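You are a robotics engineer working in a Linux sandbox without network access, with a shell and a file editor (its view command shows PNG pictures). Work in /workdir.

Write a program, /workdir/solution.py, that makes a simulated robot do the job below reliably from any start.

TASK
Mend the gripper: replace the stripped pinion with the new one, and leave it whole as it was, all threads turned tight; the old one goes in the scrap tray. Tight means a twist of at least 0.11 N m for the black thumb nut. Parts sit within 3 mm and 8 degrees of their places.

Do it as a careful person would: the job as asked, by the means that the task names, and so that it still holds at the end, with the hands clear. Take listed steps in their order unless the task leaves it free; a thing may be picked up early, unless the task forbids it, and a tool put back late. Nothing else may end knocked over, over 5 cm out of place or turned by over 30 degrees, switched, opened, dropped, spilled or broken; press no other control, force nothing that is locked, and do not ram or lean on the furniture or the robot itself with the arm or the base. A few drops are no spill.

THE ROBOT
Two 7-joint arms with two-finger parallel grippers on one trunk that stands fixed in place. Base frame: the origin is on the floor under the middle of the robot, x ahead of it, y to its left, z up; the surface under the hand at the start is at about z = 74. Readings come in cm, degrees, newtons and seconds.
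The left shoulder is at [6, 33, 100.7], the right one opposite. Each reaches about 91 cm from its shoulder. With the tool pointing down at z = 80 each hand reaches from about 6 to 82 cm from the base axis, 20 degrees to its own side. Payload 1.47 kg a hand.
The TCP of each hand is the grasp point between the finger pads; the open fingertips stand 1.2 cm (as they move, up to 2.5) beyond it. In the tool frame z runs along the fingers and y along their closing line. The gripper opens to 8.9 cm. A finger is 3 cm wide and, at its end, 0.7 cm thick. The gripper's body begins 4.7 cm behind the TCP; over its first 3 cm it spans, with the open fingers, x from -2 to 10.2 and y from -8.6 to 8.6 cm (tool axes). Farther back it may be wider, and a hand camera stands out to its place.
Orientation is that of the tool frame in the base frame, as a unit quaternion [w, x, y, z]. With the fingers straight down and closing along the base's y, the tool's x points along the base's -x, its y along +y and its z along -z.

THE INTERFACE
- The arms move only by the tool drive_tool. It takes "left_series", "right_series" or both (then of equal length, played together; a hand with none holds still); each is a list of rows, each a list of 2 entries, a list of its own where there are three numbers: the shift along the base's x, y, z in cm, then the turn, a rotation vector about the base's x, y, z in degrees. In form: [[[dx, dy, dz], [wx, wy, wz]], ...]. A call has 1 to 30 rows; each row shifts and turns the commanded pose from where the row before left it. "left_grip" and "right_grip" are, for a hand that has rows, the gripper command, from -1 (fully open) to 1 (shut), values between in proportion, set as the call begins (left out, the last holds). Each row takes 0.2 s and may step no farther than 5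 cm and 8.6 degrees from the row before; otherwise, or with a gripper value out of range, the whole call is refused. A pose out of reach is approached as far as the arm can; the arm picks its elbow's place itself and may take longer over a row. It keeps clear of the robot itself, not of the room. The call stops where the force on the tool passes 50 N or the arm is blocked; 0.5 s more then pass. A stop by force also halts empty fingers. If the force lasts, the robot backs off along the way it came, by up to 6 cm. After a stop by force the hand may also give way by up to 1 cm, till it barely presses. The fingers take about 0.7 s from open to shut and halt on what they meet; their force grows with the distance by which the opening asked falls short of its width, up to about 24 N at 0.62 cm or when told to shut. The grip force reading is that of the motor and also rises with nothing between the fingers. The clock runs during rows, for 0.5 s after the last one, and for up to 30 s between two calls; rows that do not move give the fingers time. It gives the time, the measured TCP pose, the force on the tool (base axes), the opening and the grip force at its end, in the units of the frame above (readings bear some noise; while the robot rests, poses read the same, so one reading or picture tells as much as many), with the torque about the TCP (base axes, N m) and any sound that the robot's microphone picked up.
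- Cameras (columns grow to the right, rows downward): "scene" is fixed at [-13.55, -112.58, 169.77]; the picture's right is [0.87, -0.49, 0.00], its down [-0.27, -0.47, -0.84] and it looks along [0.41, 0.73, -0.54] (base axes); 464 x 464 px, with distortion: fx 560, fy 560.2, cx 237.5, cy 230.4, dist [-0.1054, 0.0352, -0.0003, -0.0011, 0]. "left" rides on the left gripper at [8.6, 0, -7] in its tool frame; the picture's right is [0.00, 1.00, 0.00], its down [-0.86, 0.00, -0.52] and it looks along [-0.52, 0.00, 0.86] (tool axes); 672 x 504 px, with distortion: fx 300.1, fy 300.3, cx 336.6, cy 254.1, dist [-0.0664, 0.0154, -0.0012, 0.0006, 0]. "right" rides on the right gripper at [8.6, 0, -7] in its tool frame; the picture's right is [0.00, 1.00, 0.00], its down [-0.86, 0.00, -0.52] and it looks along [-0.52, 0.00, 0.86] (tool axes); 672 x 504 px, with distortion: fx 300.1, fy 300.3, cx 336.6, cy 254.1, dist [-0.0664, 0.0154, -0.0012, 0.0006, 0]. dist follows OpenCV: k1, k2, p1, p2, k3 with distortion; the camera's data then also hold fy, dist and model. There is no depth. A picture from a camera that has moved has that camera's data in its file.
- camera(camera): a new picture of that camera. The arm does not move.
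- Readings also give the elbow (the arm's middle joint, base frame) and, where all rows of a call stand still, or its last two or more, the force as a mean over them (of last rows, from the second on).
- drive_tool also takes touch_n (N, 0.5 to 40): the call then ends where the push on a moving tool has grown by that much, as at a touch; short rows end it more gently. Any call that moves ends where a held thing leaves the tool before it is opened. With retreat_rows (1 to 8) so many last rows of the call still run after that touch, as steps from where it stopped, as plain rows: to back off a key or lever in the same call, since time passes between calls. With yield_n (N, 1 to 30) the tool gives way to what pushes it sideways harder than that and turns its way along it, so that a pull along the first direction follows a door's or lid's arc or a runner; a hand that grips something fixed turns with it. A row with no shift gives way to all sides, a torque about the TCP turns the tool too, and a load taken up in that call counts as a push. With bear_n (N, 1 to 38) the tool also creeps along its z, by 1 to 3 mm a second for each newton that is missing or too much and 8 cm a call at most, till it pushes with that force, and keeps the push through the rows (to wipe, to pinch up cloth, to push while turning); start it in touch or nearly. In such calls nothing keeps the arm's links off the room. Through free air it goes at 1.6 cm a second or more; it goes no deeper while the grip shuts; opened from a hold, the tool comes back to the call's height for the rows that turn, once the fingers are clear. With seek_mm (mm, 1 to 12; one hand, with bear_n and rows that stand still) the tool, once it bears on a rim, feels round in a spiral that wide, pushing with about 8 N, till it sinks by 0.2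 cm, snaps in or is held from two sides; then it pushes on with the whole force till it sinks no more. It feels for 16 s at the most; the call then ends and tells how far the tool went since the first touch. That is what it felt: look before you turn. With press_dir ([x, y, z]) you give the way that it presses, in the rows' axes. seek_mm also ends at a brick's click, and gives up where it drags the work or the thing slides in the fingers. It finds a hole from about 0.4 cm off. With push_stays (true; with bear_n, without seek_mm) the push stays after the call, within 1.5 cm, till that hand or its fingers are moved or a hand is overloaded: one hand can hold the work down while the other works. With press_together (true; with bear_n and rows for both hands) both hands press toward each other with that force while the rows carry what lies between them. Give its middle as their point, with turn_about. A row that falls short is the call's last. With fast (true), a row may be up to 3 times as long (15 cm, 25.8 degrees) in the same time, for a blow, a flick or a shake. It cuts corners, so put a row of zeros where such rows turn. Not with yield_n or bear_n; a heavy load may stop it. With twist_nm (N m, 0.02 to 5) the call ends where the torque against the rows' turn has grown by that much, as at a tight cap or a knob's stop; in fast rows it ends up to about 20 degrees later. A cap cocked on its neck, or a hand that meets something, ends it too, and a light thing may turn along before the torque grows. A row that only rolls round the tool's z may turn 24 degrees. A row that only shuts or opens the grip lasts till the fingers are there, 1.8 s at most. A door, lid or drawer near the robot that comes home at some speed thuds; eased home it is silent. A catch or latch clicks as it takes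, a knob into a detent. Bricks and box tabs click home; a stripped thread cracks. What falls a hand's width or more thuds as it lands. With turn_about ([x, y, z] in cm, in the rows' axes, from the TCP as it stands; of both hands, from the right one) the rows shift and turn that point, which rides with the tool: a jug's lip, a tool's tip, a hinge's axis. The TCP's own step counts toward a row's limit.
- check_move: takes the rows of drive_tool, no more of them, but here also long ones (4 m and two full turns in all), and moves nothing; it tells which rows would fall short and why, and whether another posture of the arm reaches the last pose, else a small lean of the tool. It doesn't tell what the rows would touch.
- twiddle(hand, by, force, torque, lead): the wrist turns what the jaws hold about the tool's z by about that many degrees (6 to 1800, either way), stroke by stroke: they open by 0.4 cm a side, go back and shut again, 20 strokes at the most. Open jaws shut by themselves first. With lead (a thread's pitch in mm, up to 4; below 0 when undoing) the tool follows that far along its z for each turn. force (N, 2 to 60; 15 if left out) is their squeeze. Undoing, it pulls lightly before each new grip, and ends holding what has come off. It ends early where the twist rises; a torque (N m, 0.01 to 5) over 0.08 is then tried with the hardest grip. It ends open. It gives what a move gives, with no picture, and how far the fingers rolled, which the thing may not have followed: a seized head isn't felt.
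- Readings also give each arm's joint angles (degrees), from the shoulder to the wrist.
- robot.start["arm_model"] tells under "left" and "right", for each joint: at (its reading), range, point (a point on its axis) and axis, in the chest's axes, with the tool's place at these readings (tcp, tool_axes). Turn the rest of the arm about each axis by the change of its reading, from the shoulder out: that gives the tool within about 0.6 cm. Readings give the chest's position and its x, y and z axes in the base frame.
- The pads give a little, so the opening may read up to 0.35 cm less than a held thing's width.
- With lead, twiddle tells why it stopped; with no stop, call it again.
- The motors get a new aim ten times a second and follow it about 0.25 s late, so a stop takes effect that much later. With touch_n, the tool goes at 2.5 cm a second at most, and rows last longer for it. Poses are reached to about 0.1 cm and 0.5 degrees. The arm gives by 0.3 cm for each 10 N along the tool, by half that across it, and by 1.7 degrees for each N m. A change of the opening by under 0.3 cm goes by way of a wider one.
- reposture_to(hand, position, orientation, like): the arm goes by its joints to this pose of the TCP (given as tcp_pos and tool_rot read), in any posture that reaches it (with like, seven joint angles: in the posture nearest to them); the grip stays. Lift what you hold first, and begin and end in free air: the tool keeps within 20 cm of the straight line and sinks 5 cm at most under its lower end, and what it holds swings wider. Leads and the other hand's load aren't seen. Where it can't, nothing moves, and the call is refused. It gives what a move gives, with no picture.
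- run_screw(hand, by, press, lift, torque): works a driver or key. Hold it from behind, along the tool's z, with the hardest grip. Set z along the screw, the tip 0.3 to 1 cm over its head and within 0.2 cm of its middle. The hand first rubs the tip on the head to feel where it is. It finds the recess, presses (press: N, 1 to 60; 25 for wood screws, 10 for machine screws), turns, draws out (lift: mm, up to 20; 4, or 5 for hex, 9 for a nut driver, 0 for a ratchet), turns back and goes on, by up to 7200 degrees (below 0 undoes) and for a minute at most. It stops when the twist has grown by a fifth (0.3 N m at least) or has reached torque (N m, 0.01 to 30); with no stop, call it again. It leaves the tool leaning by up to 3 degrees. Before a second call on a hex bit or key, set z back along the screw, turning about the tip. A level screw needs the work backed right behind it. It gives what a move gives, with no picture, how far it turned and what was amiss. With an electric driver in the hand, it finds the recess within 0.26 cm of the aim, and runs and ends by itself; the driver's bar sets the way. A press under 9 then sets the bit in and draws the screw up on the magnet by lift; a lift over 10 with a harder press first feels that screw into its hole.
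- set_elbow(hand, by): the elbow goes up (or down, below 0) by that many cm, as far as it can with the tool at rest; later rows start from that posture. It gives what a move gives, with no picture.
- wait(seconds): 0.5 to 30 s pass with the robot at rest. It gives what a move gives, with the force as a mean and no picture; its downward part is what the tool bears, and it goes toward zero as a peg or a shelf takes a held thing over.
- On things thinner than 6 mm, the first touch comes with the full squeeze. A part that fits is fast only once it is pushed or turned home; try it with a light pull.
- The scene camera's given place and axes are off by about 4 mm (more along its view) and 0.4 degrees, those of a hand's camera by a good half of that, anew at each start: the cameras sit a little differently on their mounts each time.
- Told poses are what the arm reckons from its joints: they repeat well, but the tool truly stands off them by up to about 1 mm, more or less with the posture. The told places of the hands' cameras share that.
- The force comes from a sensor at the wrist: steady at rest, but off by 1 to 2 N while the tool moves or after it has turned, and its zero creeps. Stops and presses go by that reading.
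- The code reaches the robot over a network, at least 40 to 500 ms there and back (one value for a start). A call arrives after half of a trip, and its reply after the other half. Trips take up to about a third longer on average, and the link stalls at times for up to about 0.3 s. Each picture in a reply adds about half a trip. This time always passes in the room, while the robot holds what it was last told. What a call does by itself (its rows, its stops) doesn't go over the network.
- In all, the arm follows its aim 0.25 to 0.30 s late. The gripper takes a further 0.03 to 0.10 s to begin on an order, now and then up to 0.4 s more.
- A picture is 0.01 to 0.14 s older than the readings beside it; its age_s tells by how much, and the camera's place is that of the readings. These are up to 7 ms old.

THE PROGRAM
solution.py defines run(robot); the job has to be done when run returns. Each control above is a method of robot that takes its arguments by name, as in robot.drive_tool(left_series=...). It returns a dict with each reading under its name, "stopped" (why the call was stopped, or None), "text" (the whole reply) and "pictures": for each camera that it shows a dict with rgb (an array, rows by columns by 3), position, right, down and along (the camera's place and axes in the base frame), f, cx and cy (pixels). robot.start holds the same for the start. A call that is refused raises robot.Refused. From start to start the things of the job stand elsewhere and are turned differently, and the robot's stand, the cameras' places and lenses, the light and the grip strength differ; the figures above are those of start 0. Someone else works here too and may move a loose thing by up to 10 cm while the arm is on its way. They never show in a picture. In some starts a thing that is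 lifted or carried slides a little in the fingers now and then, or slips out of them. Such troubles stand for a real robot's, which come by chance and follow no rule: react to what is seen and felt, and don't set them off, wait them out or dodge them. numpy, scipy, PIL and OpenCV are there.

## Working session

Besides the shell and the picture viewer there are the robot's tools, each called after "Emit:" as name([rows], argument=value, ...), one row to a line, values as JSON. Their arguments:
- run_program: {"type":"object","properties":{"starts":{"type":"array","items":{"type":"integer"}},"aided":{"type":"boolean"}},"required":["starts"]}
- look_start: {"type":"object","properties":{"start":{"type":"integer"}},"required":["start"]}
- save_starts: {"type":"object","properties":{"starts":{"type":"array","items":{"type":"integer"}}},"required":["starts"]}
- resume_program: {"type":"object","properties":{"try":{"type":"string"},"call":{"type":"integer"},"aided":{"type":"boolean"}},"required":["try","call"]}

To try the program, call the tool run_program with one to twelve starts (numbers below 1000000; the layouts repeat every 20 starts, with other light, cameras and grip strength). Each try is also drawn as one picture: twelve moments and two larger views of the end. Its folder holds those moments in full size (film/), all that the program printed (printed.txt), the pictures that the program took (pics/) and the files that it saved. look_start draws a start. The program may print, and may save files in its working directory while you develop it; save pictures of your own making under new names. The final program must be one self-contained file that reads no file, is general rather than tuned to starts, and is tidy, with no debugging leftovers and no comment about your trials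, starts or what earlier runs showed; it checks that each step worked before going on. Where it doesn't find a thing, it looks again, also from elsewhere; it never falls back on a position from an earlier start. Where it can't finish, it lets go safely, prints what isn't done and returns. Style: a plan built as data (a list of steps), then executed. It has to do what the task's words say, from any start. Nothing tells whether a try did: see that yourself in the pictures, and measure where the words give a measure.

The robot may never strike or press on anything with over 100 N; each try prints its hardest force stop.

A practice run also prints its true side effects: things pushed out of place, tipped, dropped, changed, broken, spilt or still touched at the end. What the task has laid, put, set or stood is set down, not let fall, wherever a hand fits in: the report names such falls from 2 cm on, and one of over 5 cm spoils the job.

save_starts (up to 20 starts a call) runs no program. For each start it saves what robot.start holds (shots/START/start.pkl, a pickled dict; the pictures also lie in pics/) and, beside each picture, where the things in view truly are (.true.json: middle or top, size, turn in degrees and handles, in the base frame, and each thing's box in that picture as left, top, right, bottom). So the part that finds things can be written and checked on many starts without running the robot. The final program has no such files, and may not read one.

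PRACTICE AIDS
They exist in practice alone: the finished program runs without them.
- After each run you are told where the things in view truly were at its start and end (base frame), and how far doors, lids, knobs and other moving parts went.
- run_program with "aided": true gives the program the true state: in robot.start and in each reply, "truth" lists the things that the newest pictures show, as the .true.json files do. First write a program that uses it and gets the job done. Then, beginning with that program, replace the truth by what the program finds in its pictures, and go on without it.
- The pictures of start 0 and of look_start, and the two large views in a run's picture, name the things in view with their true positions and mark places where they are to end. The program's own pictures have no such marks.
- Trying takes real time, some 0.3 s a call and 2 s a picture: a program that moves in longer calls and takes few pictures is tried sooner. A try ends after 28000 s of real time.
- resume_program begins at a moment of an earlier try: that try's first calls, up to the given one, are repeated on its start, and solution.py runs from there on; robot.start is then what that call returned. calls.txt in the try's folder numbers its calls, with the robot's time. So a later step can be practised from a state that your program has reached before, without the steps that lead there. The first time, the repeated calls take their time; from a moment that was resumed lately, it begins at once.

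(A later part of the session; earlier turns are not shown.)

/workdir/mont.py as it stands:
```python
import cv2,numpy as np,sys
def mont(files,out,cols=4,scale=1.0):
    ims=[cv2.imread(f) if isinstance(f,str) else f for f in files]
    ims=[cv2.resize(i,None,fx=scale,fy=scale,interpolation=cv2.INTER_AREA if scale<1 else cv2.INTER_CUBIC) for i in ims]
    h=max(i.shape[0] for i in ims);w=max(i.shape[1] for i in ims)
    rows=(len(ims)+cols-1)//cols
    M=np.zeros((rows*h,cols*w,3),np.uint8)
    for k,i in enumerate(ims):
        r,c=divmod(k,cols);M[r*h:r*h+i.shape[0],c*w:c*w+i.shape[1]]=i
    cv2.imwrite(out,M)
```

```bash
cd /workdir && cat src/f_hands.py
```

```text
# ---------------------------------------------------------------- handling parts

LOOK_HEIGHT = 5.5  # a part is measured from this far above its grasp


class Hands(Bench):
    """Moving about the bench, and taking, laying down and inserting parts."""

    steadier = None  # the arm that holds the body still

    def room(self, arm, poses, gap, without=None):
        """The least distance of the hand and its load, at these poses, from the things on the bench."""
        points = np.vstack([thing.points for thing in [*self.scene, self.leaflet] if thing is not without])
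        shapes = [(hand_shape(gap), np.eye(4))] + ([(arm.load.shape, arm.load.local)] if arm.load else [])
        return min(shape.distance(carry(inverse(T @ local), points)) for T in poses for shape, local in shapes)

    def travel(self, arm, goal):
        """Go up, across and down to the goal, no higher than the things in between call for."""
        start, finish = arm.aim.copy(), arm.coordinates(goal)
        lowest = max(start[2], finish[2], (self.mat_z + 19) * self.body.lost)
        for height in lowest + np.arange(12):
            start[2] = finish[2] = height
            way = [tool_pose(c) for c in np.linspace(start, finish, 25)]
            if height > self.mat_z + 18 or self.room(arm, way, arm.gap) > 0.7:
                break
        corners = [T for T, z in ((way[0], arm.aim[2]), (way[-1], goal[2, 3])) if height > z + 0.3]
        arm.move(*corners, goal, pace=2.5 if arm.load else 3.5)

    def withdraw(self, arm):
        """Take an arm out of the other one's way."""
        if self.steadier is arm:
            arm.grip(FULL_GAP)
            self.steadier = None
            arm.shift(-8 * arm.tool.pose[:3, 2], pace=2)
        y = arm.side * max(40, arm.side * self.body.at[1] + 34)
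        if arm.side * (y - arm.aim[1]) > 1:
            self.travel(arm, pose([36, y, self.mat_z + 25], arm.side * 240) @ DOWN)

    def alone(self, side):
        """The arm of that side, with the bench to itself."""
        if self.steadier:
            self.withdraw(self.steadier)
        self.withdraw(self.arms[-side])
        return self.arms[side]

    def nearer(self, at):
        return min(self.arms, key=lambda side: length(at - self.arms[side].shoulder))

    def steadied(self, side):
        """The arm of that side, with the other hand holding the body by its far end."""
        helper = self.arms[-side]
        if self.steadier is not helper:
            self.alone(-side)
            self.travel(helper, level(self.body.pose) @ end(-side) @ pose([0, 8, 16], OUTWARD) @ DOWN)
            helper.grip(FULL_GAP)
            self.confirm(self.look(helper), self.body)
            tips = level(self.body.pose) @ end(-side) @ pose([0, 2.7, 4.1], OUTWARD, -33) @ DOWN
            helper.move(tips @ pose(UP * -7.5))
            self.steadier = helper
            if not helper.move(tips @ pose(UP * -tip_length(7.2)), pace=0.5, touch=5):
                raise Trouble("the steadying hand met something")
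            helper.grip(0)
            if abs(helper.gap - 7) > 0.4:
                raise Trouble("the steadying hand missed the body")
            helper.shift(UP * -0.2, touch=15)
        return self.arms[side]

    def grasp(self, arm, part, yaw=OUTWARD):
        """The tool pose for gripping the part from above: near the yaw given, but with room for the hand."""
        base = level(part.pose) if tilt_of(part.pose) < 6 else part.pose

        def merit(T):
            room = 0 if self.mounted(part) else min(self.room(arm, [T], part.opening, part), 1.2)
            return 10 * arm.reaches(T) + room - abs(arm.coordinates(T)[3] - arm.side * yaw) / 300

        height = part.grip + tip_length(part.width)
        return max((base @ pose(UP * height, turn) @ DOWN for turn in part.yaws), key=merit)

    def approach(self, arm, part, yaw=OUTWARD):
        """Open the hand above the part and measure it there. Gives the grasp."""
        for _ in range(3):
            before = part.at
            self.travel(arm, raised(self.grasp(arm, part, yaw), LOOK_HEIGHT))
            if abs(arm.gap - part.opening) > 0.2:
                arm.grip(part.opening)
            view = self.look(arm)
            self.confirm(view, *[self.body] * self.mounted(part), part)
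            if length(part.at - before) < 0.7:
                break
        if part is self.new_pinion:
            part.put(part.pose @ pose(yaw=tooth_phase(view, part, self.scene)[0]), part.parent)
        return self.grasp(arm, part, arm.side * arm.aim[3])

    def reach_down(self, arm, part, grasp):
        arm.move(grasp @ pose(UP * -min(part.shape.corners[:, 2].max() + 1, LOOK_HEIGHT)), pace=1.5)
        if not arm.move(grasp, pace=0.4, touch=4) and length(arm.tool.at - grasp[:3, 3]) > 0.3:
            raise Trouble(f"the hand met something on its way to the {part.name}")

    def close_on(self, arm, part):
        arm.grip(0)
        if abs(arm.gap - part.width) > 0.3:
            raise Trouble(f"the grip on the {part.name} failed")

    def hold(self, arm, part):
        """Make the gripped part the hand's load, and measure how it sits between the pads."""
        part.put(level(part.pose) if tilt_of(part.pose) < 6 else part.pose, arm.tool)
        part.local[1, 3] = 0
        T, _ = best_fit([self.look(arm)], part, [part.pose], [0.1, 0.1, 0.02, 0.3, 0.3, 1.5], self.scene)
        part.put(T, arm.tool)
        arm.load = part

    def take(self, arm, part, yaw=OUTWARD):
        self.reach_down(arm, part, self.approach(arm, part, yaw))
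        self.close_on(arm, part)
        self.hold(arm, part)

    def pick_up(self, arm, part, yaw=OUTWARD):
        self.take(arm, part, yaw)
        if not arm.shift(UP * 1.9, pace=0.25, touch=5):
            raise Trouble(f"the {part.name} sticks")

    def release(self, arm, parent=None):
        """Open the hand and leave the load where it is."""
        part, arm.load = arm.load, None
        part.put(part.pose, parent)
        arm.grip(part.opening)

    def rise_and_confirm(self, arm, part):
        arm.shift(UP * LOOK_HEIGHT, pace=1.5)
        self.confirm(self.look(arm), *[self.body] * self.mounted(part), part)

    def set_down(self, arm, place):
        """Lower the load, which hangs above the place, till it stands, and let go."""
        part = arm.load
        goal = place @ inverse(part.local)
        arm.move(raised(goal, arm.aim[2] - goal[2, 3]))
        if arm.move(raised(goal, 0.7), pace=0.5, touch=4):
            arm.move(raised(goal, -0.8), pace=0.1, touch=2)
        if part.at[2] - place[2, 3] > 0.9:
            raise Trouble(f"something is in the way under the {part.name}")
        self.release(arm)
        part.put(place)
        self.rise_and_confirm(arm, part)

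    def parking_place(self, arm):
        """A bare spot on the arm's side of the mat where its load is in nobody's way."""
        part = arm.load
        free = cv2.distanceTransform(self.bare.astype(np.uint8), cv2.DIST_L2, 3) * CELL
        spots = CELLS[::3, ::3][free[::3, ::3] > 2] + UP * self.mat_z
        others = cKDTree(np.vstack([thing.points[:, :2] for thing in [*self.scene, self.leaflet]]))
        blemishes = cKDTree(CELLS[~self.bare & self.near_mat][:, :2])
        wanted = self.body.at + [-11, arm.side * 8, 0]
        in_hand = yaw_of(DOWN @ part.local)
        for spacing in (5, 3.5, 2):
            for spot in spots[np.argsort(length(spots - wanted))]:
                x, y, _ = spot - self.body.at
                if arm.side * y < spacing + 1 or abs(x) < (9.5 if part.kind == "finger" else 5):
                    continue
                for yaw in (OUTWARD, ACROSS):
                    place = pose(spot, arm.side * yaw + in_hand)
                    outline = carry(place, part.shape.samples[::4, :3])[:, :2]
                    goal = place @ inverse(part.local)
                    if (others.query(outline)[0].min() > spacing and blemishes.query(outline)[0].min() > spacing / 3
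                            and arm.reaches(goal) and self.room(arm, [goal], part.opening) > 1):
                        return place
        raise Trouble(f"there is no free spot for the {part.name}")

    def park(self, arm):
        for _ in range(4):
            place = self.parking_place(arm)
            self.travel(arm, raised(place, 3.5) @ inverse(arm.load.local))
            self.update_bare(self.look(arm))
            under = arm.load.shape.hides(UP * 100, carry(inverse(place), CELLS[~self.bare] + UP * (self.mat_z - 1)))
            if under.sum() < 3:
                return self.set_down(arm, place)
        raise Trouble(f"there is no free spot for the {arm.load.name}")

    def height_over_seat(self, part):
        return (inverse(self.body.pose @ part.seat) @ part.pose)[2, 3]

    def insert(self, arm, target, entry, home, swing):
        """Lower the load onto the body till it is less than `home` above its seat.

        `target(view)` gives its pose on the body. It first meets the body at the height `entry`;
        wherever it comes to a halt, it is wiggled, with `swing` degrees of yaw."""
        part = arm.load

        def above(seat, height):
            return raised(self.body.pose @ seat, height) @ inverse(part.local)

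        seat = target(None)
        self.travel(arm, above(seat, entry + 2.5))
        for height in (entry + 0.7, entry + 0.35):
            view = self.look(arm)
            self.confirm(view, self.body)
            seat = target(view) if height > entry + 0.5 else seat
            arm.move(above(seat, self.height_over_seat(part)), above(seat, height), pace=1)
        arm.move(above(seat, -0.3), pace=0.1, touch=2.5)
        radius = 0.06
        for _ in range(10):
            height = self.height_over_seat(part)
            if height < home:
                return
            if radius > 0.3:
                break
            arm.wiggle(radius, swing * min(radius / 0.08, 2))
            radius = 0.06 if self.height_over_seat(part) < height - 0.2 else radius + 0.045
        raise Trouble(f"the {part.name} does not go in")

    def look_round(self, arm, at, height):
        """Four pictures from above a point, a quarter turn apart."""
        reach = at[:2] - arm.shoulder[:2]
        at = np.r_[arm.shoulder[:2] + reach * min(1, (REACH - 2) / length(reach)), self.mat_z + height]
        way = 1 if arm.aim[3] < arm.middle_yaw(at) else -1
        self.travel(arm, pose(at, arm.middle_yaw(at) - 135 * way) @ DOWN)
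        if arm.gap < FULL_GAP - 0.2:
            arm.grip(FULL_GAP)
        views = [self.look(arm)]
        for _ in range(3):
            arm.roll(90 * way)
            views.append(self.look(arm))
        return views

    def find_lost(self):
        """Look for each lost part: from above its last place, then from all over the mat."""
        middle = self.mat_points.mean(axis=0)
        for part in self.parts:
            last = [part.at] if part.at[2] > 0 else []
            for at in last + [middle + [x, y, 0] for x, y in ((0, 0), (0, 20), (0, -20), (-12, 10), (-12, -10))]:
                if part.lost:
                    at[0] = min(at[0], self.leaflet.at[0] - 8)
                    self.identify(self.look_round(self.alone(self.nearer(at)), at, 16), part)
            if part.lost:
                raise Trouble(f"the {part.name} cannot be found")

    def free_hands(self):
        """Bring both hands into free air, with whatever they still hold laid on the mat."""
        for arm in self.arms.values():
            if arm is self.steadier:
                continue
            part, arm.load = arm.load, None
            if part:
                arm.grip(0)
                if arm.gap > 0.4:
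                    arm.load = part
                else:
                    part.put(part.pose)
                    part.lost = True
            if not arm.load:
                arm.grip(max(arm.gap + 0.8, 2.5))
            if arm.aim[2] < self.mat_z + 15:
                arm.shift(UP * (3 if arm.load else LOOK_HEIGHT), pace=0.5, touch=15)
        for arm in self.arms.values():
            if arm.load:
                self.park(self.alone(arm.side))

    def recover(self):
        self.free_hands()
        self.find_lost()
```

```bash
cd /workdir && cat src/g_job.py src/z_debug.py
```

```text
# ---------------------------------------------------------------- the steps of the job

TIGHT = 0.11  # N m, as the task asks
TIGHTEN_TO = 0.155


class Mender(Hands):
    """The steps of the job. Each checks its outcome, raises Trouble if it is amiss, and can be begun again."""

    def find_gripper(self):
        """Find roughly where the first pictures agree on two orange fingers above a teal body."""
        pictures = self.robot.start["pictures"]
        views = [self.view(arm, pictures[arm.name]) for arm in self.arms.values()] + [View(pictures["scene"])]
        orange, teal = (chart(views, colour, self.mat_z + z, self.mat_points)[0] ** 3
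                        for colour, z in (("orange", 7.5), ("teal", 4.5)))
        blades = [np.roll(cv2.blur(orange, (7, 7)), round(side * POST[1] / CELL), axis=0) for side in (1, -1)]
        score = blades[0] * blades[1] * cv2.blur(teal, (round(12 / CELL), round(16 / CELL)))
        if score.max() < 30:
            raise Trouble("the gripper does not show in the first pictures")
        self.body.put(pose(CELLS.reshape(-1, 3)[score.argmax()] + UP * self.mat_z))
        self.body.lost = False

    def touch_mat(self, arm):
        free = cv2.distanceTransform(self.bare.astype(np.uint8), cv2.DIST_L2, 3) * CELL
        spots = CELLS[::3, ::3][free[::3, ::3] > 3.5] + UP * (self.mat_z + tip_length(1.8))
        for spot in spots[np.argsort(length(spots - self.body.at - [-10, 14 * arm.side, 0]))]:
            goal = pose(spot, arm.side * OUTWARD) @ DOWN
            if self.room(arm, [goal], FULL_GAP) > 1.5:
                break
        else:
            raise Trouble("there is no bare spot on the mat")
        self.travel(arm, raised(goal, 3.5))
        arm.grip(1.8)
        if arm.move(raised(goal, 0.6), pace=0.5, touch=4):
            arm.move(raised(goal, -1.5), pace=0.1, touch=2)
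        z = arm.tool.at[2] - tip_length(1.8) - 0.03
        arm.shift(UP * 3.5)
        if abs(z - self.mat_z) > 0.35:
            self.bare[length((CELLS - spot)[..., :2]) < 4] = False
            raise Trouble("the hand came down on something other than the mat")
        self.mat_z = z

    def calibrate(self, side):
        """Find how the hand's camera really sits, from pictures of the gripper taken from all sides."""
        arm, body = self.alone(side), self.body
        arm.mount.local = np.eye(4)
        views = self.look_round(arm, body.at, 15.7)
        seen = []
        for view in views:
            guesses = view.blurred(2.5).sweep(body, [body.pose @ pose(yaw=yaw) for yaw in (-3, 0, 3)],
                                              grid(1.2, 0.2, np.eye(3)), self.scene)
            seen.append(best_fit([view], body, guesses[:2], [0.3, 0.3, 0.3, 0.5, 0.5, 3], self.scene)[0])
        middle = np.median([T[:3, 3] for T in seen], axis=0)
        body.put(pose([*middle[:2], self.mat_z], np.median([yaw_of(T) for T in seen])))
        arm.move(body.pose @ end(side) @ pose([-2 * side, 8, 14], OUTWARD) @ DOWN)
        views.append(self.look(arm))
        shown = [body, self.cover, self.old_pinion, *self.nuts.values(), *self.fingers.values()]
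        free = {arm.mount: [0.3, 0.3, 0.3, 0.4, 0.4, 0.4]}
        refine(views, free, shown, reaches=(12, 10, 8, 6, 5, 4))
        free[body] = [0.1, 0.1, 0.0, 0.2, 0.2, 0.5]
        free.update({finger: [0.1, 0.1, 0.03, 1, 2, 1] for finger in self.fingers.values()})
        refine(views, free, shown, reaches=(4, 3, 3, 2, 2, 1.5, 1.5))
        if min(view.support(body, self.scene) for view in views) < SEEN:
            body.lost = True
            raise Trouble("the pictures of the gripper do not agree")
        self.map_mat(views)
        for part in (self.tray, self.new_pinion):
            part.lost = True
            self.identify(views, part)
        self.touch_mat(arm)
        body.local[2, 3] = self.mat_z
        refine(views, free, shown, reaches=(6, 4, 3, 2, 1.5, 1.5))

    def pull_finger(self, side):
        finger = self.fingers[side]
        if self.mounted(finger):
            arm = self.steadied(side)
            self.take(arm, finger)
            if not arm.shift(UP * 1.6, pace=0.12, touch=25):
                self.release(arm, self.body)
                raise Trouble(f"the {finger.name} does not come off")
            self.park(arm)

    def nut_stroke(self, arm, nut):
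        """The lowest and highest yaw of a stroke that keeps the hand clear of the other one."""
        far = min(315, abs(arm.middle_yaw(nut.at)) + 172)
        return sorted([arm.side * ACROSS, arm.side * far])

    def nut_grip(self, nut, rise):
        """Where the TCP grips a nut that stands this far up its stud."""
        return carry(self.body.pose @ nut.seat, UP * (rise + nut.grip + tip_length(nut.width)))

    def reach_nut(self, arm, nut, yaw):
        self.approach(arm, nut)
        arm.move(pose(self.nut_grip(nut, 2.2), arm.side * OUTWARD) @ DOWN)
        self.confirm(self.look(arm), self.body, nut)
        rise = float(np.clip(nut.offset[2], 0, THREAD_LENGTH))
        self.reach_down(arm, nut, pose(self.nut_grip(nut, rise), yaw) @ DOWN)
        return rise

    def undo_nut(self, side):
        nut = self.nuts[side]
        if not self.mounted(nut):
            return
        arm = self.steadied(side)
        low, high = self.nut_stroke(arm, nut)
        rise = self.reach_nut(arm, nut, low)
        while rise < 2 * THREAD_LENGTH:
            rise += THREAD_PITCH * (high - low) / 360
            grip = self.nut_grip(nut, min(rise, THREAD_LENGTH))
            arm.roll(high - arm.aim[3], gap=0)
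            if abs(arm.gap - nut.width) > 0.3:
                nut.lost = True
                raise Trouble(f"the {nut.name} is not between the fingers")
            if rise > THREAD_LENGTH + 0.03:
                if arm.shift(UP * 0.7, pace=0.1, touch=4):
                    nut.put(pose(arm.tool.at - UP * (nut.grip + tip_length(nut.width))))
                    self.hold(arm, nut)
                    arm.shift(UP * 1.0)
                    return self.park(arm)
                arm.move(pose(grip, high) @ DOWN)
            arm.roll(low - arm.aim[3], gap=2.4, to=grip)
        raise Trouble(f"the {nut.name} does not come off")

    def lift_cover(self):
        if self.mounted(self.cover):
            arm = self.alone(-self.nearer(self.new_pinion.at))
            self.pick_up(arm, self.cover, ACROSS)
            self.park(arm)

    def scrap_pinion(self):
        pinion, tray = self.old_pinion, self.tray
        arm = self.alone(self.nearer(tray.at))
        self.pick_up(arm, pinion)
        places = [pose([*tray.at[:2], self.mat_z + 0.4], yaw_of(pinion.pose) + wrap(turn)) for turn in ALL_ROUND]

        def merit(place):
            goal = place @ inverse(pinion.local)
            room = min(self.room(arm, [goal], pinion.opening, tray), 1.5)
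            return 10 * arm.reaches(goal) + room - abs(arm.coordinates(goal)[3] - arm.aim[3]) / 300

        place = max(places, key=merit)
        self.travel(arm, raised(place, 7) @ inverse(pinion.local))
        self.confirm(self.look(arm), tray)
        place[:2, 3] = tray.at[:2]
        self.set_down(arm, place)

    def gauge_racks(self, arm):
        """Measure both racks. Gives how far out from its place each one stands."""
        self.travel(arm, level(self.body.pose) @ pose([0, 0, 12], arm.side * ACROSS) @ DOWN)
        arm.grip(FULL_GAP)
        self.confirm(self.look(arm), self.body, *self.racks.values())
        return {side: rack.offset[1] for side, rack in self.racks.items()}

    def centre_racks(self, tolerance):
        """Slide a rack that is off its place back there, by closing the hand on its post."""
        arm = self.alone(min(self.arms, key=lambda side: length(self.arms[side].tool.at - self.body.at)))
        for _ in range(4):
            offsets = self.gauge_racks(arm)
            side = max(offsets, key=lambda side: abs(offsets[side]))
            if abs(offsets[side]) < tolerance:
                return
            at = carry(self.body.pose @ end(side), [POST[0] + 1.15, POST[1], COVER_TOP + 0.3 + tip_length(1)])
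            grasp = pose(at, arm.aim[3]) @ DOWN
            arm.grip(1.6 + 2 * abs(offsets[side]))
            self.reach_down(arm, self.racks[side], grasp)
            arm.grip(1.0)
            arm.grip(1.8)
            arm.shift(UP * 3, pace=1.5)
        raise Trouble("the racks do not stay in their places")

    def fit_pinion(self):
        pinion = self.new_pinion
        if self.mounted(pinion):
            return
        arm = self.alone(self.nearer(pinion.at))
        self.pick_up(arm, pinion)
        tooth = 360 / TEETH
        yaw = tooth * round((arm.side * OUTWARD + yaw_of(DOWN @ pinion.local)) / tooth)
        mesh = np.degrees(np.mean([rack.offset[1] for rack in self.racks.values()]) / PITCH_RADIUS)
        self.insert(arm, lambda view: pinion.seat @ pose(yaw=yaw + mesh), entry=1.2, home=0.35, swing=6)
        arm.roll(-mesh)
        self.release(arm, self.body)
        self.rise_and_confirm(arm, pinion)
        self.check_seated(pinion)

    def check_seated(self, part):
        if abs(part.offset[2]) > 0.2:
            part.lost = True
            raise Trouble(f"the {part.name} is not down on its seat")

    def fit_cover(self):
        cover = self.cover
        if self.mounted(cover):
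            return
        arm = self.alone(1 if cover.at[1] > self.body.at[1] else -1)
        self.pick_up(arm, cover, ACROSS)
        yaw = 180 * round((ACROSS + yaw_of(DOWN @ cover.local)) / 180)
        self.insert(arm, lambda view: cover.seat @ pose(yaw=yaw), entry=1.5, home=0.4, swing=0.6)
        self.release(arm, self.body)
        self.rise_and_confirm(arm, cover)
        self.check_seated(cover)

    def fit_nut(self, side):
        nut, arm = self.nuts[side], self.steadied(side)
        low, high = self.nut_stroke(arm, Thing("seat", None, nut.seat, self.body))
        if not self.mounted(nut):
            self.pick_up(arm, nut)
            yaw = OUTWARD + yaw_of(DOWN @ nut.local)
            self.insert(arm, lambda view: nut.seat @ pose(yaw=yaw), entry=0.7, home=THREAD_LENGTH + 0.1, swing=0)
            self.release(arm, self.body)
        rise = self.reach_nut(arm, nut, high)
        twists, snug, idle = [], False, arm.twist
        while len(twists) < 3 or (np.median(twists[-3:]) < TIGHTEN_TO and len(twists) < 25):
            if rise < -0.3:
                raise Trouble(f"the {nut.name} does not take its thread")
            if arm.aim[3] < low + 6:
                arm.roll(high - arm.aim[3], gap=2.4, to=self.nut_grip(nut, max(rise, 0) + 0.1))
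            start = arm.aim[3]
            fresh = dict(gap=0, to=arm.aim[:3] - 0.1 * UP) if arm.gap > 2 else {}
            if snug:
                arm.roll(-6, pace=3, **fresh)
                twists.append(arm.twist - idle)
                snug = max(twists[-2:]) > 0.04
                twists = twists if snug else []
            else:
                snug = not arm.roll(low - start, pace=23.5 if rise > 0.08 else 9, twist_nm=0.07, **fresh)
            rise -= THREAD_PITCH * (start - arm.aim[3]) / 360
            if abs(arm.gap - nut.width) > 0.3:
                nut.lost = True
                raise Trouble(f"the {nut.name} is not between the fingers")
        arm.grip(nut.opening)
        nut.local = nut.seat.copy()
        self.rise_and_confirm(arm, nut)
        twist = np.median(sorted(twists)[-3:])
        if twist < TIGHT + 0.02 or nut.offset[2] > 0.2:
            self.undo_nut(side)
            raise Trouble(f"the {nut.name} does not tighten down on the cover")
        print(f"The {nut.name} is tightened to {twist:.2f} N m.")

    def fit_finger(self, side):
        finger, rack = self.fingers[side], self.racks[side]
        if self.mounted(finger):
            return
        arm = self.steadied(side)
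        self.pick_up(arm, finger)

        def over_post(view):
            if view:
                self.confirm(view, rack)
            top = carry(inverse(rack.seat) @ rack.local, UP * POST_HEIGHT)
            return finger.seat @ pose(top * [1, 1, 0])

        self.insert(arm, over_post, entry=1.1, home=0.8, swing=1)
        if "snap" not in arm.heard:
            arm.shift(UP * -(self.height_over_seat(finger) + 0.8), pace=0.1, touch=15)
        if "snap" not in arm.heard:
            if arm.shift(UP * 0.6, pace=0.06, touch=3):
                raise Trouble(f"the {finger.name} does not hold on its post")
            arm.shift(UP * -1.2, pace=0.1, touch=15)
        self.release(arm, self.body)
        self.rise_and_confirm(arm, finger)
        self.check_seated(finger)

    def inspect(self):
        views = self.look_round(self.alone(1), self.body.at, 15.7)
        parts = [self.cover, self.new_pinion, *self.nuts.values(), *self.fingers.values()]
        self.confirm(views[-1], self.body)
        refine(views, {self.body: ON_MAT, **{part: part.play for part in parts}}, [self.body, *parts])
        for part in parts:
            if length(part.offset) > 0.3 or tilt_of(part.local) > 8:
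                raise Trouble(f"the {part.name} is off its place")

    def stand_clear(self):
        for arm in sorted(self.arms.values(), key=lambda arm: arm is self.steadier):
            self.withdraw(arm)


LEFT, RIGHT = 1, -1
ATTEMPTS = 5
PLAN = [
    ("find the gripper", Mender.find_gripper),
    ("calibrate the right camera", Mender.calibrate, RIGHT),
    ("calibrate the left camera", Mender.calibrate, LEFT),
    ("find the tray and the new pinion", Mender.find_lost),
    ("pull off the left finger", Mender.pull_finger, LEFT),
    ("pull off the right finger", Mender.pull_finger, RIGHT),
    ("undo the right nut", Mender.undo_nut, RIGHT),
    ("undo the left nut", Mender.undo_nut, LEFT),
    ("lift off the cover", Mender.lift_cover),
    ("put the stripped pinion in the scrap tray", Mender.scrap_pinion),
    ("centre the racks", Mender.centre_racks, 0.1),
    ("fit the new pinion", Mender.fit_pinion),
    ("fit the cover", Mender.fit_cover),
    ("fit and tighten the left nut", Mender.fit_nut, LEFT),
    ("fit and tighten the right nut", Mender.fit_nut, RIGHT),
    ("check the racks", Mender.centre_racks, 0.15),
    ("press on the right finger", Mender.fit_finger, RIGHT),
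    ("press on the left finger", Mender.fit_finger, LEFT),
    ("inspect the gripper", Mender.inspect),
    ("take the hands away", Mender.stand_clear),
]


def attempt(mender, name, action, *arguments):
    """Carry out one step, setting things right and beginning it again if it goes wrong."""
    for count in range(ATTEMPTS):
        try:
            if count:
                mender.recover()
            action(mender, *arguments)
            return True
        except Trouble as trouble:
            print(f"While trying to {name}: {trouble}")
    return False


def run(robot):
    mender = Mender(robot)
    for number, step in enumerate(PLAN):
        if not attempt(mender, *step):
            print("Not done: " + "; ".join(name for name, *_ in PLAN[number:]) + ".")
            for wind_up in (mender.free_hands, mender.stand_clear):
                try:
                    wind_up()
                except Trouble as trouble:
                    print(f"While letting go: {trouble}")
            return
    print("The gripper is mended and the stripped pinion is in the scrap tray.")


# ======================= DEVELOPMENT HOOKS =======================
import pickle, base64, time, traceback, os, zlib
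np.set_printoptions(precision=2, suppress=True, linewidth=200)
_S = dict(calls=0, clock=0, truth={}, mender=None, pic=0, troubles=0, view=None)
_print = print
def P(*a):
    with open('log.txt', 'a') as f: _print(*a, file=f)
def print(*a):
    _print(*a); P('PRINT', *a)
    if str(a[0]).startswith('While trying'):
        _S['troubles'] += 1
        _dump(f'state_t{_S["calls"]}')
        if _S['troubles'] > OPT.get('max_troubles', 6): raise SystemError('too many troubles')
def _six(T): return np.r_[T[:3, 3], Rotation.from_matrix(T[:3, :3]).as_euler('ZYX', degrees=True)]
class _Robot:
    def __init__(s, r): s.r = r; s.start = r.start; s.Refused = r.Refused; s.note(r.start)
    def note(s, o):
        _S['clock'] = o.get('clock', _S['clock'])
        if o.get('truth'): _S['truth'] = [t for t in o['truth'] if 'centre' in t]
    def camera(s, **k):
        o = s.r.camera(**k); _S['calls'] += 1; s.note(o); p = o['pictures'][k['camera']]
        P(f"#{_S['calls']} camera {k['camera']}")
        m = _S['mender']
        pickle.dump(dict(pic={**{a: b for a, b in p.items() if a != 'rgb'}, 'jpg': cv2.imencode('.png', np.asarray(p['rgb'])[..., ::-1])[1].tobytes()}, hand=k['camera'], state=_state(m), truth=o.get('truth')), open(f"v{_S['calls']:04d}.pkl", 'wb'))
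        return o
    def drive_tool(s, **k):
        h = 'left' if 'left_series' in k else 'right'; rows = np.array(k[h + '_series']).reshape(-1, 6)
        try: o = s.r.drive_tool(**k)
        except s.Refused as e: _S['calls'] += 1; P('REFUSED', e, rows); raise
        _S['calls'] += 1; s.note(o); q = o[h + '_tool_rot']
        e = (Rotation.from_quat([*q[1:], q[0]]) * Rotation.from_quat([0, 1, 0, 0])).as_euler('ZYX', degrees=True)
        ex = ' | '.join(l for l in o['text'].split('\n') if not l.startswith(('left_', 'right_', 'chest', 'clock', 'left joints', 'right joints', 'stops so')))
        P(f"#{_S['calls']} {o['clock']} {h[0]} n{len(rows)} d{rows.sum(0).round(2).tolist()}", {a: round(b, 2) for a, b in k.items() if 'series' not in a}, '->', o[h + '_tcp_pos'], e.round(1).tolist(), 'F', o[h + '_force'], 'Tz', o[h + '_torque'][2], 'g', o[h + '_finger_gap'], o[h + '_grip_force'], 'j7', o[h + '_joint angles'][6], ex.replace('the force on the tool changed by as much as was asked', 'TOUCH')[:170].split('; the commanded')[0])
        return o
    def __getattr__(s, n):
        def f(**k):
            o = getattr(s.r, n)(**k); _S['calls'] += 1; s.note(o); P(f"#{_S['calls']}", n, str(k)[:200], o['text'][-300:].replace('\n', ' | ')); return o
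        return f
def _state(m):
    return dict(parts={p.name: (p.local, p.parent and p.parent.name, p.lost, {a: b for a, b in vars(p).items() if a in ('slid', 'mark')}) for p in m.parts},
                arms={s: dict(aim=a.aim, mount=a.mount.local, camera=a.camera, shoulder=a.shoulder, load=a.load and a.load.name, tool=a.tool.local, gap=a.gap) for s, a in m.arms.items()},
                leaflet=m.leaflet.local, mat_z=m.mat_z, mat_points=m.mat_points, bare=np.packbits(m.bare), near_mat=np.packbits(m.near_mat), steadier=m.steadier and m.steadier.side, step=_S.get('step'), calls=_S['calls'])
def _restore(m, st):
    by = {t.name: t for t in [*m.parts, *[a.tool for a in m.arms.values()]]}
    for n, (l, par, lost, ex) in st['parts'].items(): by[n].local, by[n].parent, by[n].lost = l.copy(), by.get(par), lost; vars(by[n]).update(ex)
    for s, d in st['arms'].items():
        a = m.arms[s]; a.aim, a.mount.local, a.camera, a.load, a.tool.local, a.gap = d['aim'], d['mount'], d['camera'], by.get(d['load']), d['tool'], d['gap']
    m.leaflet.local, m.mat_z, m.mat_points, m.steadier = st['leaflet'], st['mat_z'], st['mat_points'], m.arms.get(st['steadier'])
    m.bare, m.near_mat = (np.unpackbits(st[k])[:m.bare.size].reshape(m.bare.shape) > 0 for k in ('bare', 'near_mat'))
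def _dump(n): pickle.dump(_state(_S['mender']), open(n + '.pkl', 'wb'))
_N = dict(body='gripper body', tray='scrap tray', rack='rack', finger='gripper finger', nut='nut', cover='cover')
def _err(part):
    c = [t for t in _S['truth'] if _N.get(part.kind, part.name) in t['name']]
    if not c: return ''
    k = part.shape.corners; mid = (k.min(0) + k.max(0)) / 2
    if part.kind == 'rack': mid[0] = -.2
    mid = carry(part.pose, mid); t = min(c, key=lambda t: length(mid - t['centre']))
    return f"err {mid - t['centre']} true yaw {t['yaw']} tilt {t['tilt']}"
_bf = best_fit
def best_fit(*a, **k):
    r = _bf(*a, **k); _S.setdefault('sup', []).append(round(float(r[1]), 2)); return r
def _wrap(name, after):
    f = getattr(Mender, name)
    def g(self, *a, **k):
        _S['sup'] = []; t = time.process_time(); r = f(self, *a, **k); P('   ', name, *after(self, r, *a), 'sup', _S['sup'][-8:], f'{time.process_time() - t:.1f}s'); return r
    setattr(Mender, name, g)
_wrap('sight', lambda m, r, v, p: (p.name, r, _six(inverse(p.seat) @ p.local if m.mounted(p) else p.pose), _err(p)))
_wrap('identify', lambda m, r, v, p: (p.name, r, _six(p.pose), _err(p)))
_wrap('sight_load', lambda m, r, v, a: (a.load.name, _six(DOWN @ a.load.local), 'now', round(v.support(a.load), 2), _err(a.load)))
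_wrap('hold', lambda m, r, a, p: (p.name, _six(DOWN @ p.local), _err(p)))
_wrap('calibrate', lambda m, r, s: (_six(m.arms[s].mount.local), m.mat_z, _six(m.body.pose), _err(m.body)))
_wrap('inspect', lambda m, r: ([(p.name, p.offset) for p in m.parts if m.mounted(p)],))
_attempt = attempt
def attempt(mender, name, *a):
    _S['step'] = [s[0] for s in _PLAN].index(name)
    if _S['step'] >= OPT.get('stop', 99): raise SystemError('planned stop')
    P(f"=== STEP {_S['step']} {name} call {_S['calls']} t {_S['clock']}"); _dump(f"state_{_S['step']}")
    return _attempt(mender, name, *a)
_PLAN, _run, _init = list(PLAN), run, Mender.__init__
def _init2(self, robot):
    _S['mender'] = self
    if STATE:
        st = pickle.loads(zlib.decompress(base64.b64decode(STATE)))
        pic = dict(rgb=np.zeros((20, 20, 3)), right=[1, 0, 0], down=[0, 1, 0], along=[0, 0, 1], position=[0, 0, 0], f=1, cx=1, cy=1)
        robot.start = {**robot.r.wait(seconds=0.5), 'arm_model': {h: {'point': [[6, 33 * s, 0]]} for h, s in (('left', 1), ('right', -1))}, 'pictures': dict(left=pic, right=pic)}
        _init(self, robot); _restore(self, st); _S['calls'] = st['calls'] + 1; del PLAN[:st['step']]; _S['step'] = st['step']
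        if OPT.get('pre'): exec(OPT['pre'], globals(), dict(m=self))
    else: _init(self, robot)
Mender.__init__ = _init2
def run(robot):
    try: _run(_Robot(robot))
    except Exception as e: P(str(e) if isinstance(e, SystemError) else traceback.format_exc()); _print(traceback.format_exc().splitlines()[-1])
    P('END', _S['clock']); [P('  T', t['name'], t['centre'], t['yaw'], t['tilt']) for t in _S['truth']]
```

```bash
cd /workdir; cat dev.py lg.sh t5.py; ls runs | tr '\n' ' '
```

```text
import pickle,glob,json,sys,time,os
for f in sorted(glob.glob('src/[a-y]_*.py')): exec(compile(open(f).read(),f,'exec'))
from mont import mont
np.set_printoptions(precision=2,suppress=True,linewidth=200)
six=lambda T:np.r_[T[:3,3],Rotation.from_matrix(T[:3,:3]).as_euler('ZYX',degrees=True)]
def pic(f): return list(pickle.load(open(f+'.pkl','rb'))['pictures'].values())[0]
def draw(v,things,scene=(),sc=3,pad=15,crop=True):
    im=cv2.resize(np.clip(255*(v.rgb[...,::-1]/255)**.7,0,255).astype(np.uint8),None,fx=sc,fy=sc,interpolation=cv2.INTER_CUBIC);al=[]
    for t in things:
        _,px,n=v.edges(t,[*things,*scene])
        if not len(px):continue
        off,s=v.match(px,n,1.5);al.append(px)
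        for p,o,w in zip(px,off,s): cv2.circle(im,tuple(np.round((p+.5)*sc-.5).astype(int)),1,(0,255,0) if w>.2 and abs(o)<.7 else (0,0,255),-1)
    if not al or not crop: return np.ascontiguousarray(im[::-1,::-1])
    al=np.vstack(al);a=(np.maximum(al.min(0)-pad,0)*sc).astype(int);b=((al.max(0)+pad)*sc).astype(int)
    return np.ascontiguousarray(im[a[1]:b[1],a[0]:b[0]][::-1,::-1])
class _R: pass
_dbg=open('src/z_debug.py').read()
exec(_dbg[_dbg.index('def _restore'):_dbg.index('def _dump')])
_st0=pickle.load(open('shots/8/start.pkl','rb'))
def load(f):
    """a saved v*.pkl -> mender, arm, view, truth list"""
    d=pickle.load(open(f,'rb'));r=_R();r.start=_st0;m=Mender(r);_restore(m,d['state']);p=d['pic']
    p['rgb']=cv2.imdecode(np.frombuffer(p['jpg'],np.uint8),1)[...,::-1]
    arm=m.arms[1 if d['hand']=='left' else -1];m.step=d['state']['step']
    return m,arm,m.view(arm,p),[t for t in d['truth'] or [] if 'centre' in t]
def rawv(v): return np.ascontiguousarray(np.clip(255*(v.rgb[::-1,::-1,::-1]/255)**.8,0,255).astype(np.uint8))
#!/bin/bash
# lg.sh run_start pattern before after
grep -E -B${3:-6} -A${4:-0} -m${5:-9} -- "$2" runs/${1/_/_start}/log.txt | sed 's/true yaw/ty/; s/  */ /g; s/, /,/g; s/-0\.0\([],]\)/0\1/g; s/\([[,]\)0\.0\([],]\)/\10\2/g; s/\([[,]\)0\.0\([],]\)/\10\2/g; s/stopped in row/row/; s/ (left hand)//; s/ (right hand)//; s/ {}//; s/left_grip\|right_grip/grip/; s/ [0-9.]*s$//' | tr -d "'" | cut -c1-190
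from dev import *
import dev
from t3 import truth,hv
class R: pass
_bf=dev.best_fit;L=[]
def bf(*a,**k):
    r=_bf(*a,**k);L.append((six(r[0])[:4]-[*B[:2],74.8,0]).round(1).tolist()+[round(float(r[1]),2)]);return r
dev.best_fit=bf
for s in (1,5,8,11,16,17):
  for h in ('left','right'):
    r=R();r.start=pickle.load(open(f'shots/{s}/start.pkl','rb'));m=Mender(r)
    V=[hv(pic(f'runs/008_start{s}/{h}{k}')) for k in range(4)]
    for n,p in (('teal gripper body',m.body),('scrap tray',m.tray),('new pinion',m.new_pinion)):
        t=time.time();B=truth(s)[n]['centre'];L.clear()
        print(s,h,n,m.identify(V,p),round(time.time()-t,1),L)
        if p is m.body: m.map_mat(V)
002_start0 003_start0 004_start8 005_start8 006_start8 007_start8 008_start1 008_start11 008_start16 008_start17 008_start5 008_start8 009_start8 010_start8 011_start8 012_start0 012_start10 012_start11 012_start14 012_start3 012_start4 012_start6 012_start7 013_start0 013_start10 013_start11 013_start13 013_start2 013_start4 013_start7 013_start9 014_start0 014_start1 
```

View /workdir/start0/pics/000_scene.png

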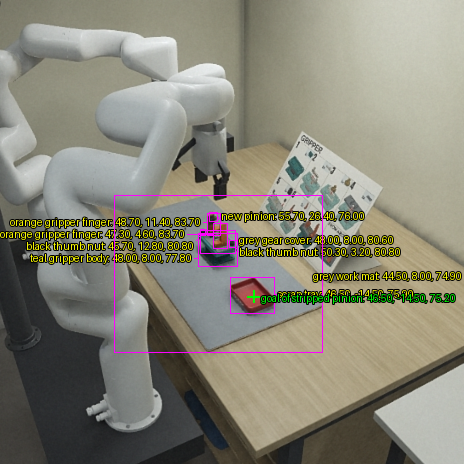

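```bash
cd /workdir && ./lg.sh 013_4 "STEP 10" 0 62 1; cat runs/013_start4/printed.txt | head -30; ls runs/013_start4 | grep -v '^v0' | tr '\n' ' '
```

```text
=== STEP 10 centre the racks call 233 t 477.0
#234 482.9 l n25 d[-11.74,1.12,2.38,0.11,0.02,179.99] -> [42.96,8.05,86.77] [-179.2,0.2,0] F [-0.3,1.5,0.3] Tz 0.02 g 3.04 0.1 j7 36.8 
#235 484.2 l n1 d[0,0,0,0,0,0] {grip: -1.0} -> [42.97,8.04,86.77] [-179.2,0.2,0] F [-0.4,1.5,0.3] Tz 0.02 g 8.88 0.1 j7 36.8 
#236 camera left
 sight gripper body True [42.89 8.09 74.81 0.76 -0.07 -0.03] err [-0.02 -0.11 0.03] ty -89.0 tilt 0 sup [0.94]
 sight left rack True [ 0. -0.13 -0. -0.24 0.73 0.01] err [-0.02 -0.11 -0.01] ty 90.0 tilt 0 sup [0.92]
 sight right rack True [ 0.01 -0.11 0. 0.3 -0.26 -0.02] err [-0.01 -0.02 -0.02] ty -89.0 tilt 0 sup [0.82]
#237 486.2 l n1 d[0,0,0,0,0,0] {grip: 0.58} -> [42.97,8.04,86.78] [-179.2,0.2,0] F [-0.4,1.4,0.2] Tz 0.02 g 1.84 0.1 j7 36.8 
#238 487.8 l n5 d[3.18,3.47,-0.44,0,0.09,0] -> [46.14,11.49,86.33] [-179.2,0.2,0] F [-0.5,1.7,0.2] Tz 0.01 g 1.84 0.0 j7 31.7 
#239 490.5 l n10 d[-0.02,0.02,-3.34,0,0.09,-0.02] {touch_n: 4} -> [46.13,11.5,83.04] [-179.2,0.2,0] F [0,0.1,0] Tz 0.01 g 1.84 0.1 j7 33.8 
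#240 491.5 l n1 d[0,0,0,0,0,0] {grip: 0.78} -> [46.16,11.49,83.07] [-179.2,-0.2,-0.2] F [0,-0.1,0.8] Tz 0.0 g 0.99 2.3 j7 33.9 
#241 492.6 l n1 d[0,0,0,0,0,0] {grip: 0.6} -> [46.15,11.49,83.07] [-179.2,-0.2,-0.2] F [0,-0.3,0.2] Tz 0.0 g 1.79 0.1 j7 33.9 
#242 494.0 l n4 d[0,0,3.0,0,0,0] -> [46.18,11.48,86.06] [-179.2,-0.2,-0.2] F [0.1,0.3,0.2] Tz 0.0 g 1.79 0.0 j7 32.0 
#243 495.8 l n5 d[-3.23,-3.42,0.79,-0.09,-0.09,-0.01] -> [42.89,8.11,86.77] [-179.3,0.1,0] F [0.3,0.2,0.1] Tz 0.0 g 1.79 0.0 j7 36.6 
#244 497.2 l n1 d[0,0,0,0,0,0] {grip: -1.0} -> [42.9,8.11,86.77] [-179.3,0.1,0.1] F [0,0.1,0.2] Tz 0.0 g 8.88 0.0 j7 36.5 
#245 camera left
 sight gripper body True [42.88 8.09 74.8 0.76 -0. -0. ] err [-0.02 -0.11 0.02] ty -89.0 tilt 0 sup [0.95]
 sight left rack True [-0. -0.06 -0. -0.26 0.37 0.01] err [-0.04 -0.05 -0.03] ty 90.0 tilt 0 sup [0.91]
 sight right rack True [ 0.01 -0.11 0. 0.31 0.21 -0.02] err [-0.03 -0.03 -0.03] ty -89.0 tilt 0 sup [0.78]
#246 499.2 l n1 d[0,0,0,0,0,0] {grip: 0.59} -> [42.9,8.11,86.77] [-179.3,0.1,0.1] F [0,0.5,0.2] Tz 0.0 g 1.84 0.1 j7 36.5 
#247 500.8 l n5 d[-3.21,-3.46,-0.46,0,0.05,0] -> [39.67,4.6,86.33] [-179.3,0.1,0] F [0.1,-0.1,-0.1] Tz 0.0 g 1.84 0.1 j7 42.7 
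#248 503.5 l n10 d[0,0.02,-3.35,0,0.05,0.02] {touch_n: 4} -> [39.71,4.66,83.01] [-179.3,0.1,0.1] F [-0.1,0.1,-0.3] Tz 0.0 g 1.84 0.0 j7 45.3 
#249 504.7 l n1 d[0,0,0,0,0,0] {grip: 0.78} -> [39.72,4.66,83.02] [-179.3,-0.3,-0.2] F [-0.2,0.1,0.1] Tz 0.0 g 1.04 0.0 j7 45.3 
#250 505.7 l n1 d[0,0,0,0,0,0] {grip: 0.6} -> [39.72,4.66,83.02] [-179.3,-0.3,-0.2] F [-0.1,0.2,-0.3] Tz 0.0 g 1.84 0.1 j7 45.3 
#251 507.2 l n4 d[0,0,3.0,0,0,0] -> [39.66,4.63,86.05] [-179.3,-0.3,-0.2] F [-0.1,0.1,0] Tz 0.0 g 1.84 0.0 j7 42.9 
#252 508.9 l n5 d[3.21,3.45,0.79,-0.09,-0.14,0.05] -> [42.94,8.11,86.76] [-179.2,0,0.1] F [0.1,-0.1,0.2] Tz -0.01 g 1.84 0.1 j7 36.5 
#253 510.4 l n1 d[0,0,0,0,0,0] {grip: -1.0} -> [42.86,8.04,86.76] [-179.1,0,0.1] F [0.3,-0.2,0.3] Tz 0.0 g 8.88 0.0 j7 36.6 
#254 camera left
 sight gripper body True [42.87 8.09 74.8 0.75 -0.02 -0.01] err [-0.03 -0.11 0.03] ty -89.0 tilt 0 sup [0.92]
 sight left rack True [-0.01 -0.06 -0. -0.25 0.44 0.01] err [-0.06 -0.04 -0.02] ty 90.0 tilt 0 sup [0.91]
 sight right rack True [ 0.01 0.01 0. 0.48 0.09 -0.02] err [-0.05 -0.05 -0.02] ty -89.0 tilt 0 sup [0.82]
=== STEP 11 fit the new pinion call 254 t 510.4
#255 514.5 l n14 d[8.43,14.89,-2.75,0.03,0.03,88.66] -> [51.33,22.88,84.03] [-90.5,-0.2,0] F [0.1,-0.2,-0.4] Tz -0.01 g 8.88 0.2 j7 104.1 
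#256 516.0 l n1 d[0,0,0,0,0,0] {grip: 0.33} -> [51.33,22.89,84.04] [-90.5,-0.2,0] F [0.1,-0.1,-0.5] Tz -0.01 g 2.96 0.0 j7 104.1 
#257 camera left
 sight new pinion True [51.38 22.93 74.79 -0.76 0. 0.01] err [-0.02 -0.07 -0.01] ty 118.0 tilt 0 sup [0.88]
#258 517.6 l n3 d[0.04,-0.01,-2.1,0.06,0,5.47] -> [51.4,22.92,81.88] [-85.1,0,0.2] F [0.3,-0.4,-0.3] Tz -0.01 g 2.96 0.0 j7 110.4 
#259 520.3 l n10 d[-0.01,0,-3.37,0,0.06,0] {touch_n: 4} -> [51.44,22.93,78.62] [-85.1,0,0.2] F [0,0,-0.3] Tz 0.01 g 2.96 0.1 j7 112.8 
#260 521.3 l n1 d[0,0,0,0,0,0] {grip: 1.0} -> [51.43,22.94,78.63] [-85.1,0,0.2] F [-0.2,0.1,-0.2] Tz 0.01 g 1.41 27.8 j7 112.8 
#261 camera left
 hold new pinion [-0.03 -0.08 -3.84 74.96 0.11 -0. ] err [-0.05 -0.12 -0.01] ty 118.0 tilt 0 sup [0.73]
#262 524.0 l n9 d[0,0,1.9,0,0,0] {touch_n: 5} -> [51.43,22.94,80.54] [-85.1,0,0.2] F [-0.2,0.5,-0.4] Tz -0.01 g 1.41 27.8 j7 111.8 
#263 527.1 l n12 d[-8.44,-14.88,6.1,-0.03,-0.13,-15.84] -> [42.93,8.04,86.6] [-100.9,-0.2,0.1] F [0,0.1,0] Tz 0.0 g 1.41 27.3 j7 114.7 
#264 camera left
 sight_load new pinion [-0.03 -0.08 -3.84 74.96 0.11 -0. ] now 0.66 err [-0.06 -0.16 -0.02] ty 103.0 tilt 0 sup [0.69]
 sight gripper body True [42.85 8.09 74.83 0.73 0.07 0.04] err [-0.04 -0.11 0.05] ty -89.0 tilt 0 sup [0.92]
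#265 529.3 l n5 d[0,0,-1.8,0.12,0.07,-0.02] -> [42.91,7.98,84.84] [-100.8,0.3,0.2] F [-0.3,0.1,0.2] Tz 0.0 g 1.41 27.7 j7 116.6 
#266 camera left
 sight_load new pinion [-0.03 -0.08 -3.84 74.96 0.11 -0. ] now 0.7 err [-0.05 -0.07 -0.03] ty 103.0 tilt 0 sup [0.74]
 sight gripper body True [42.87 8.12 74.8 0.66 0.07 0.13] err [-0.03 -0.09 0.02] ty -89.0 tilt 0 sup [0.95]
#267 531.2 l n4 d[0.03,0.04,-0.41,0,0.09,-0.12] -> [42.99,8.08,84.42] [-100.8,0.3,0.2] F [0,0.3,-0.3] Tz 0.0 g 1.41 27.6 j7 116.7 
#268 533.3 l n20 d[-0.02,-0.01,-1.86,-0.05,0.09,-0.07] {touch_n: 2.5} -> [42.95,8.07,83.88] [-100.8,0.3,0.2] F [-0.3,0.1,-0.2] Tz 0.01 g 1.41 27.8 j7 117.1 row 7: TOUCH
#269 535.9 l n10 d[0,0,0,0,0,0] {bear_n: 3.0} -> [42.95,8.08,83.63] [-101.0,0.1,0.1] F [0,0.2,0.5] Tz 0.0 g 1.41 27.6 j7 116.8 
#270 538.6 l n10 d[0,0,0,0,0,0] {bear_n: 3.0} -> [42.99,8.05,83.62] [-101.1,-0.1,0.1] F [-1.3,0.8,2.6] Tz 0.0 g 1.41 27.8 j7 116.3 
#271 541.2 l n10 d[0,0,0,0,0,0] {bear_n: 3.0} -> [42.99,8.03,83.12] [-101.1,0.4,-0.1] F [-0.4,0.4,-0.4] Tz 0.0 g 1.41 27.9 j7 117.2 
#272 542.0 l n1 d[0,0,0,0,0,0.98] -> [42.99,8.03,83.1] [-100.1,0.4,-0.1] F [-0.1,0.3,-0.6] Tz 0.01 g 1.41 27.7 j7 118.2 
#273 543.1 l n1 d[0,0,0,0,0,0] {grip: 0.33} -> [42.99,8.02,83.1] [-100.1,0.2,-0.1] F [-0.1,0.2,0.1] Tz 0.01 g 2.96 0.1 j7 118.2 
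#274 544.7 l n5 d[0,0,5.5,0,0,0] -> [42.96,8.07,88.61] [-100.1,0.4,-0.1] F [0,-0.2,-0.1] Tz 0.0 g 2.96 0.1 j7 115.0 
#275 camera left
 sight gripper body True [42.91 8.03 74.79 1.02 -0.01 -0.03] err [-0.09 -0.06 0.01] ty -89.0 tilt 0 sup [0.92]
 sight new pinion True [ 0. -0. -0.02 0. -0.01 0.03] err [-0.09 -0.07 -0.04] ty 102.0 tilt 0 sup [0.88]
=== STEP 12 fit the cover call 275 t 544.7
#276 549.1 l n16 d[-6.96,33.97,11.22,-0.23,0.08,-19.97] -> [35.92,42.07,99.84] [-120.0,-0.1,-0.1] F [-0.1,-0.1,0.3] Tz 0.01 g 2.96 0.0 j7 49.1 
The left nut is tightened to 0.17 N m.
The right nut is tightened to 0.19 N m.
The gripper is mended and the stripped pinion is in the scrap tray.
calls.txt film film.png log.txt pics printed.txt solution.py state_0.pkl state_1.pkl state_10.pkl state_11.pkl state_12.pkl state_13.pkl state_14.pkl state_15.pkl state_16.pkl state_17.pkl state_18.pkl state_19.pkl state_2.pkl state_3.pkl state_4.pkl state_5.pkl state_6.pkl state_7.pkl state_8.pkl state_9.pkl 
```

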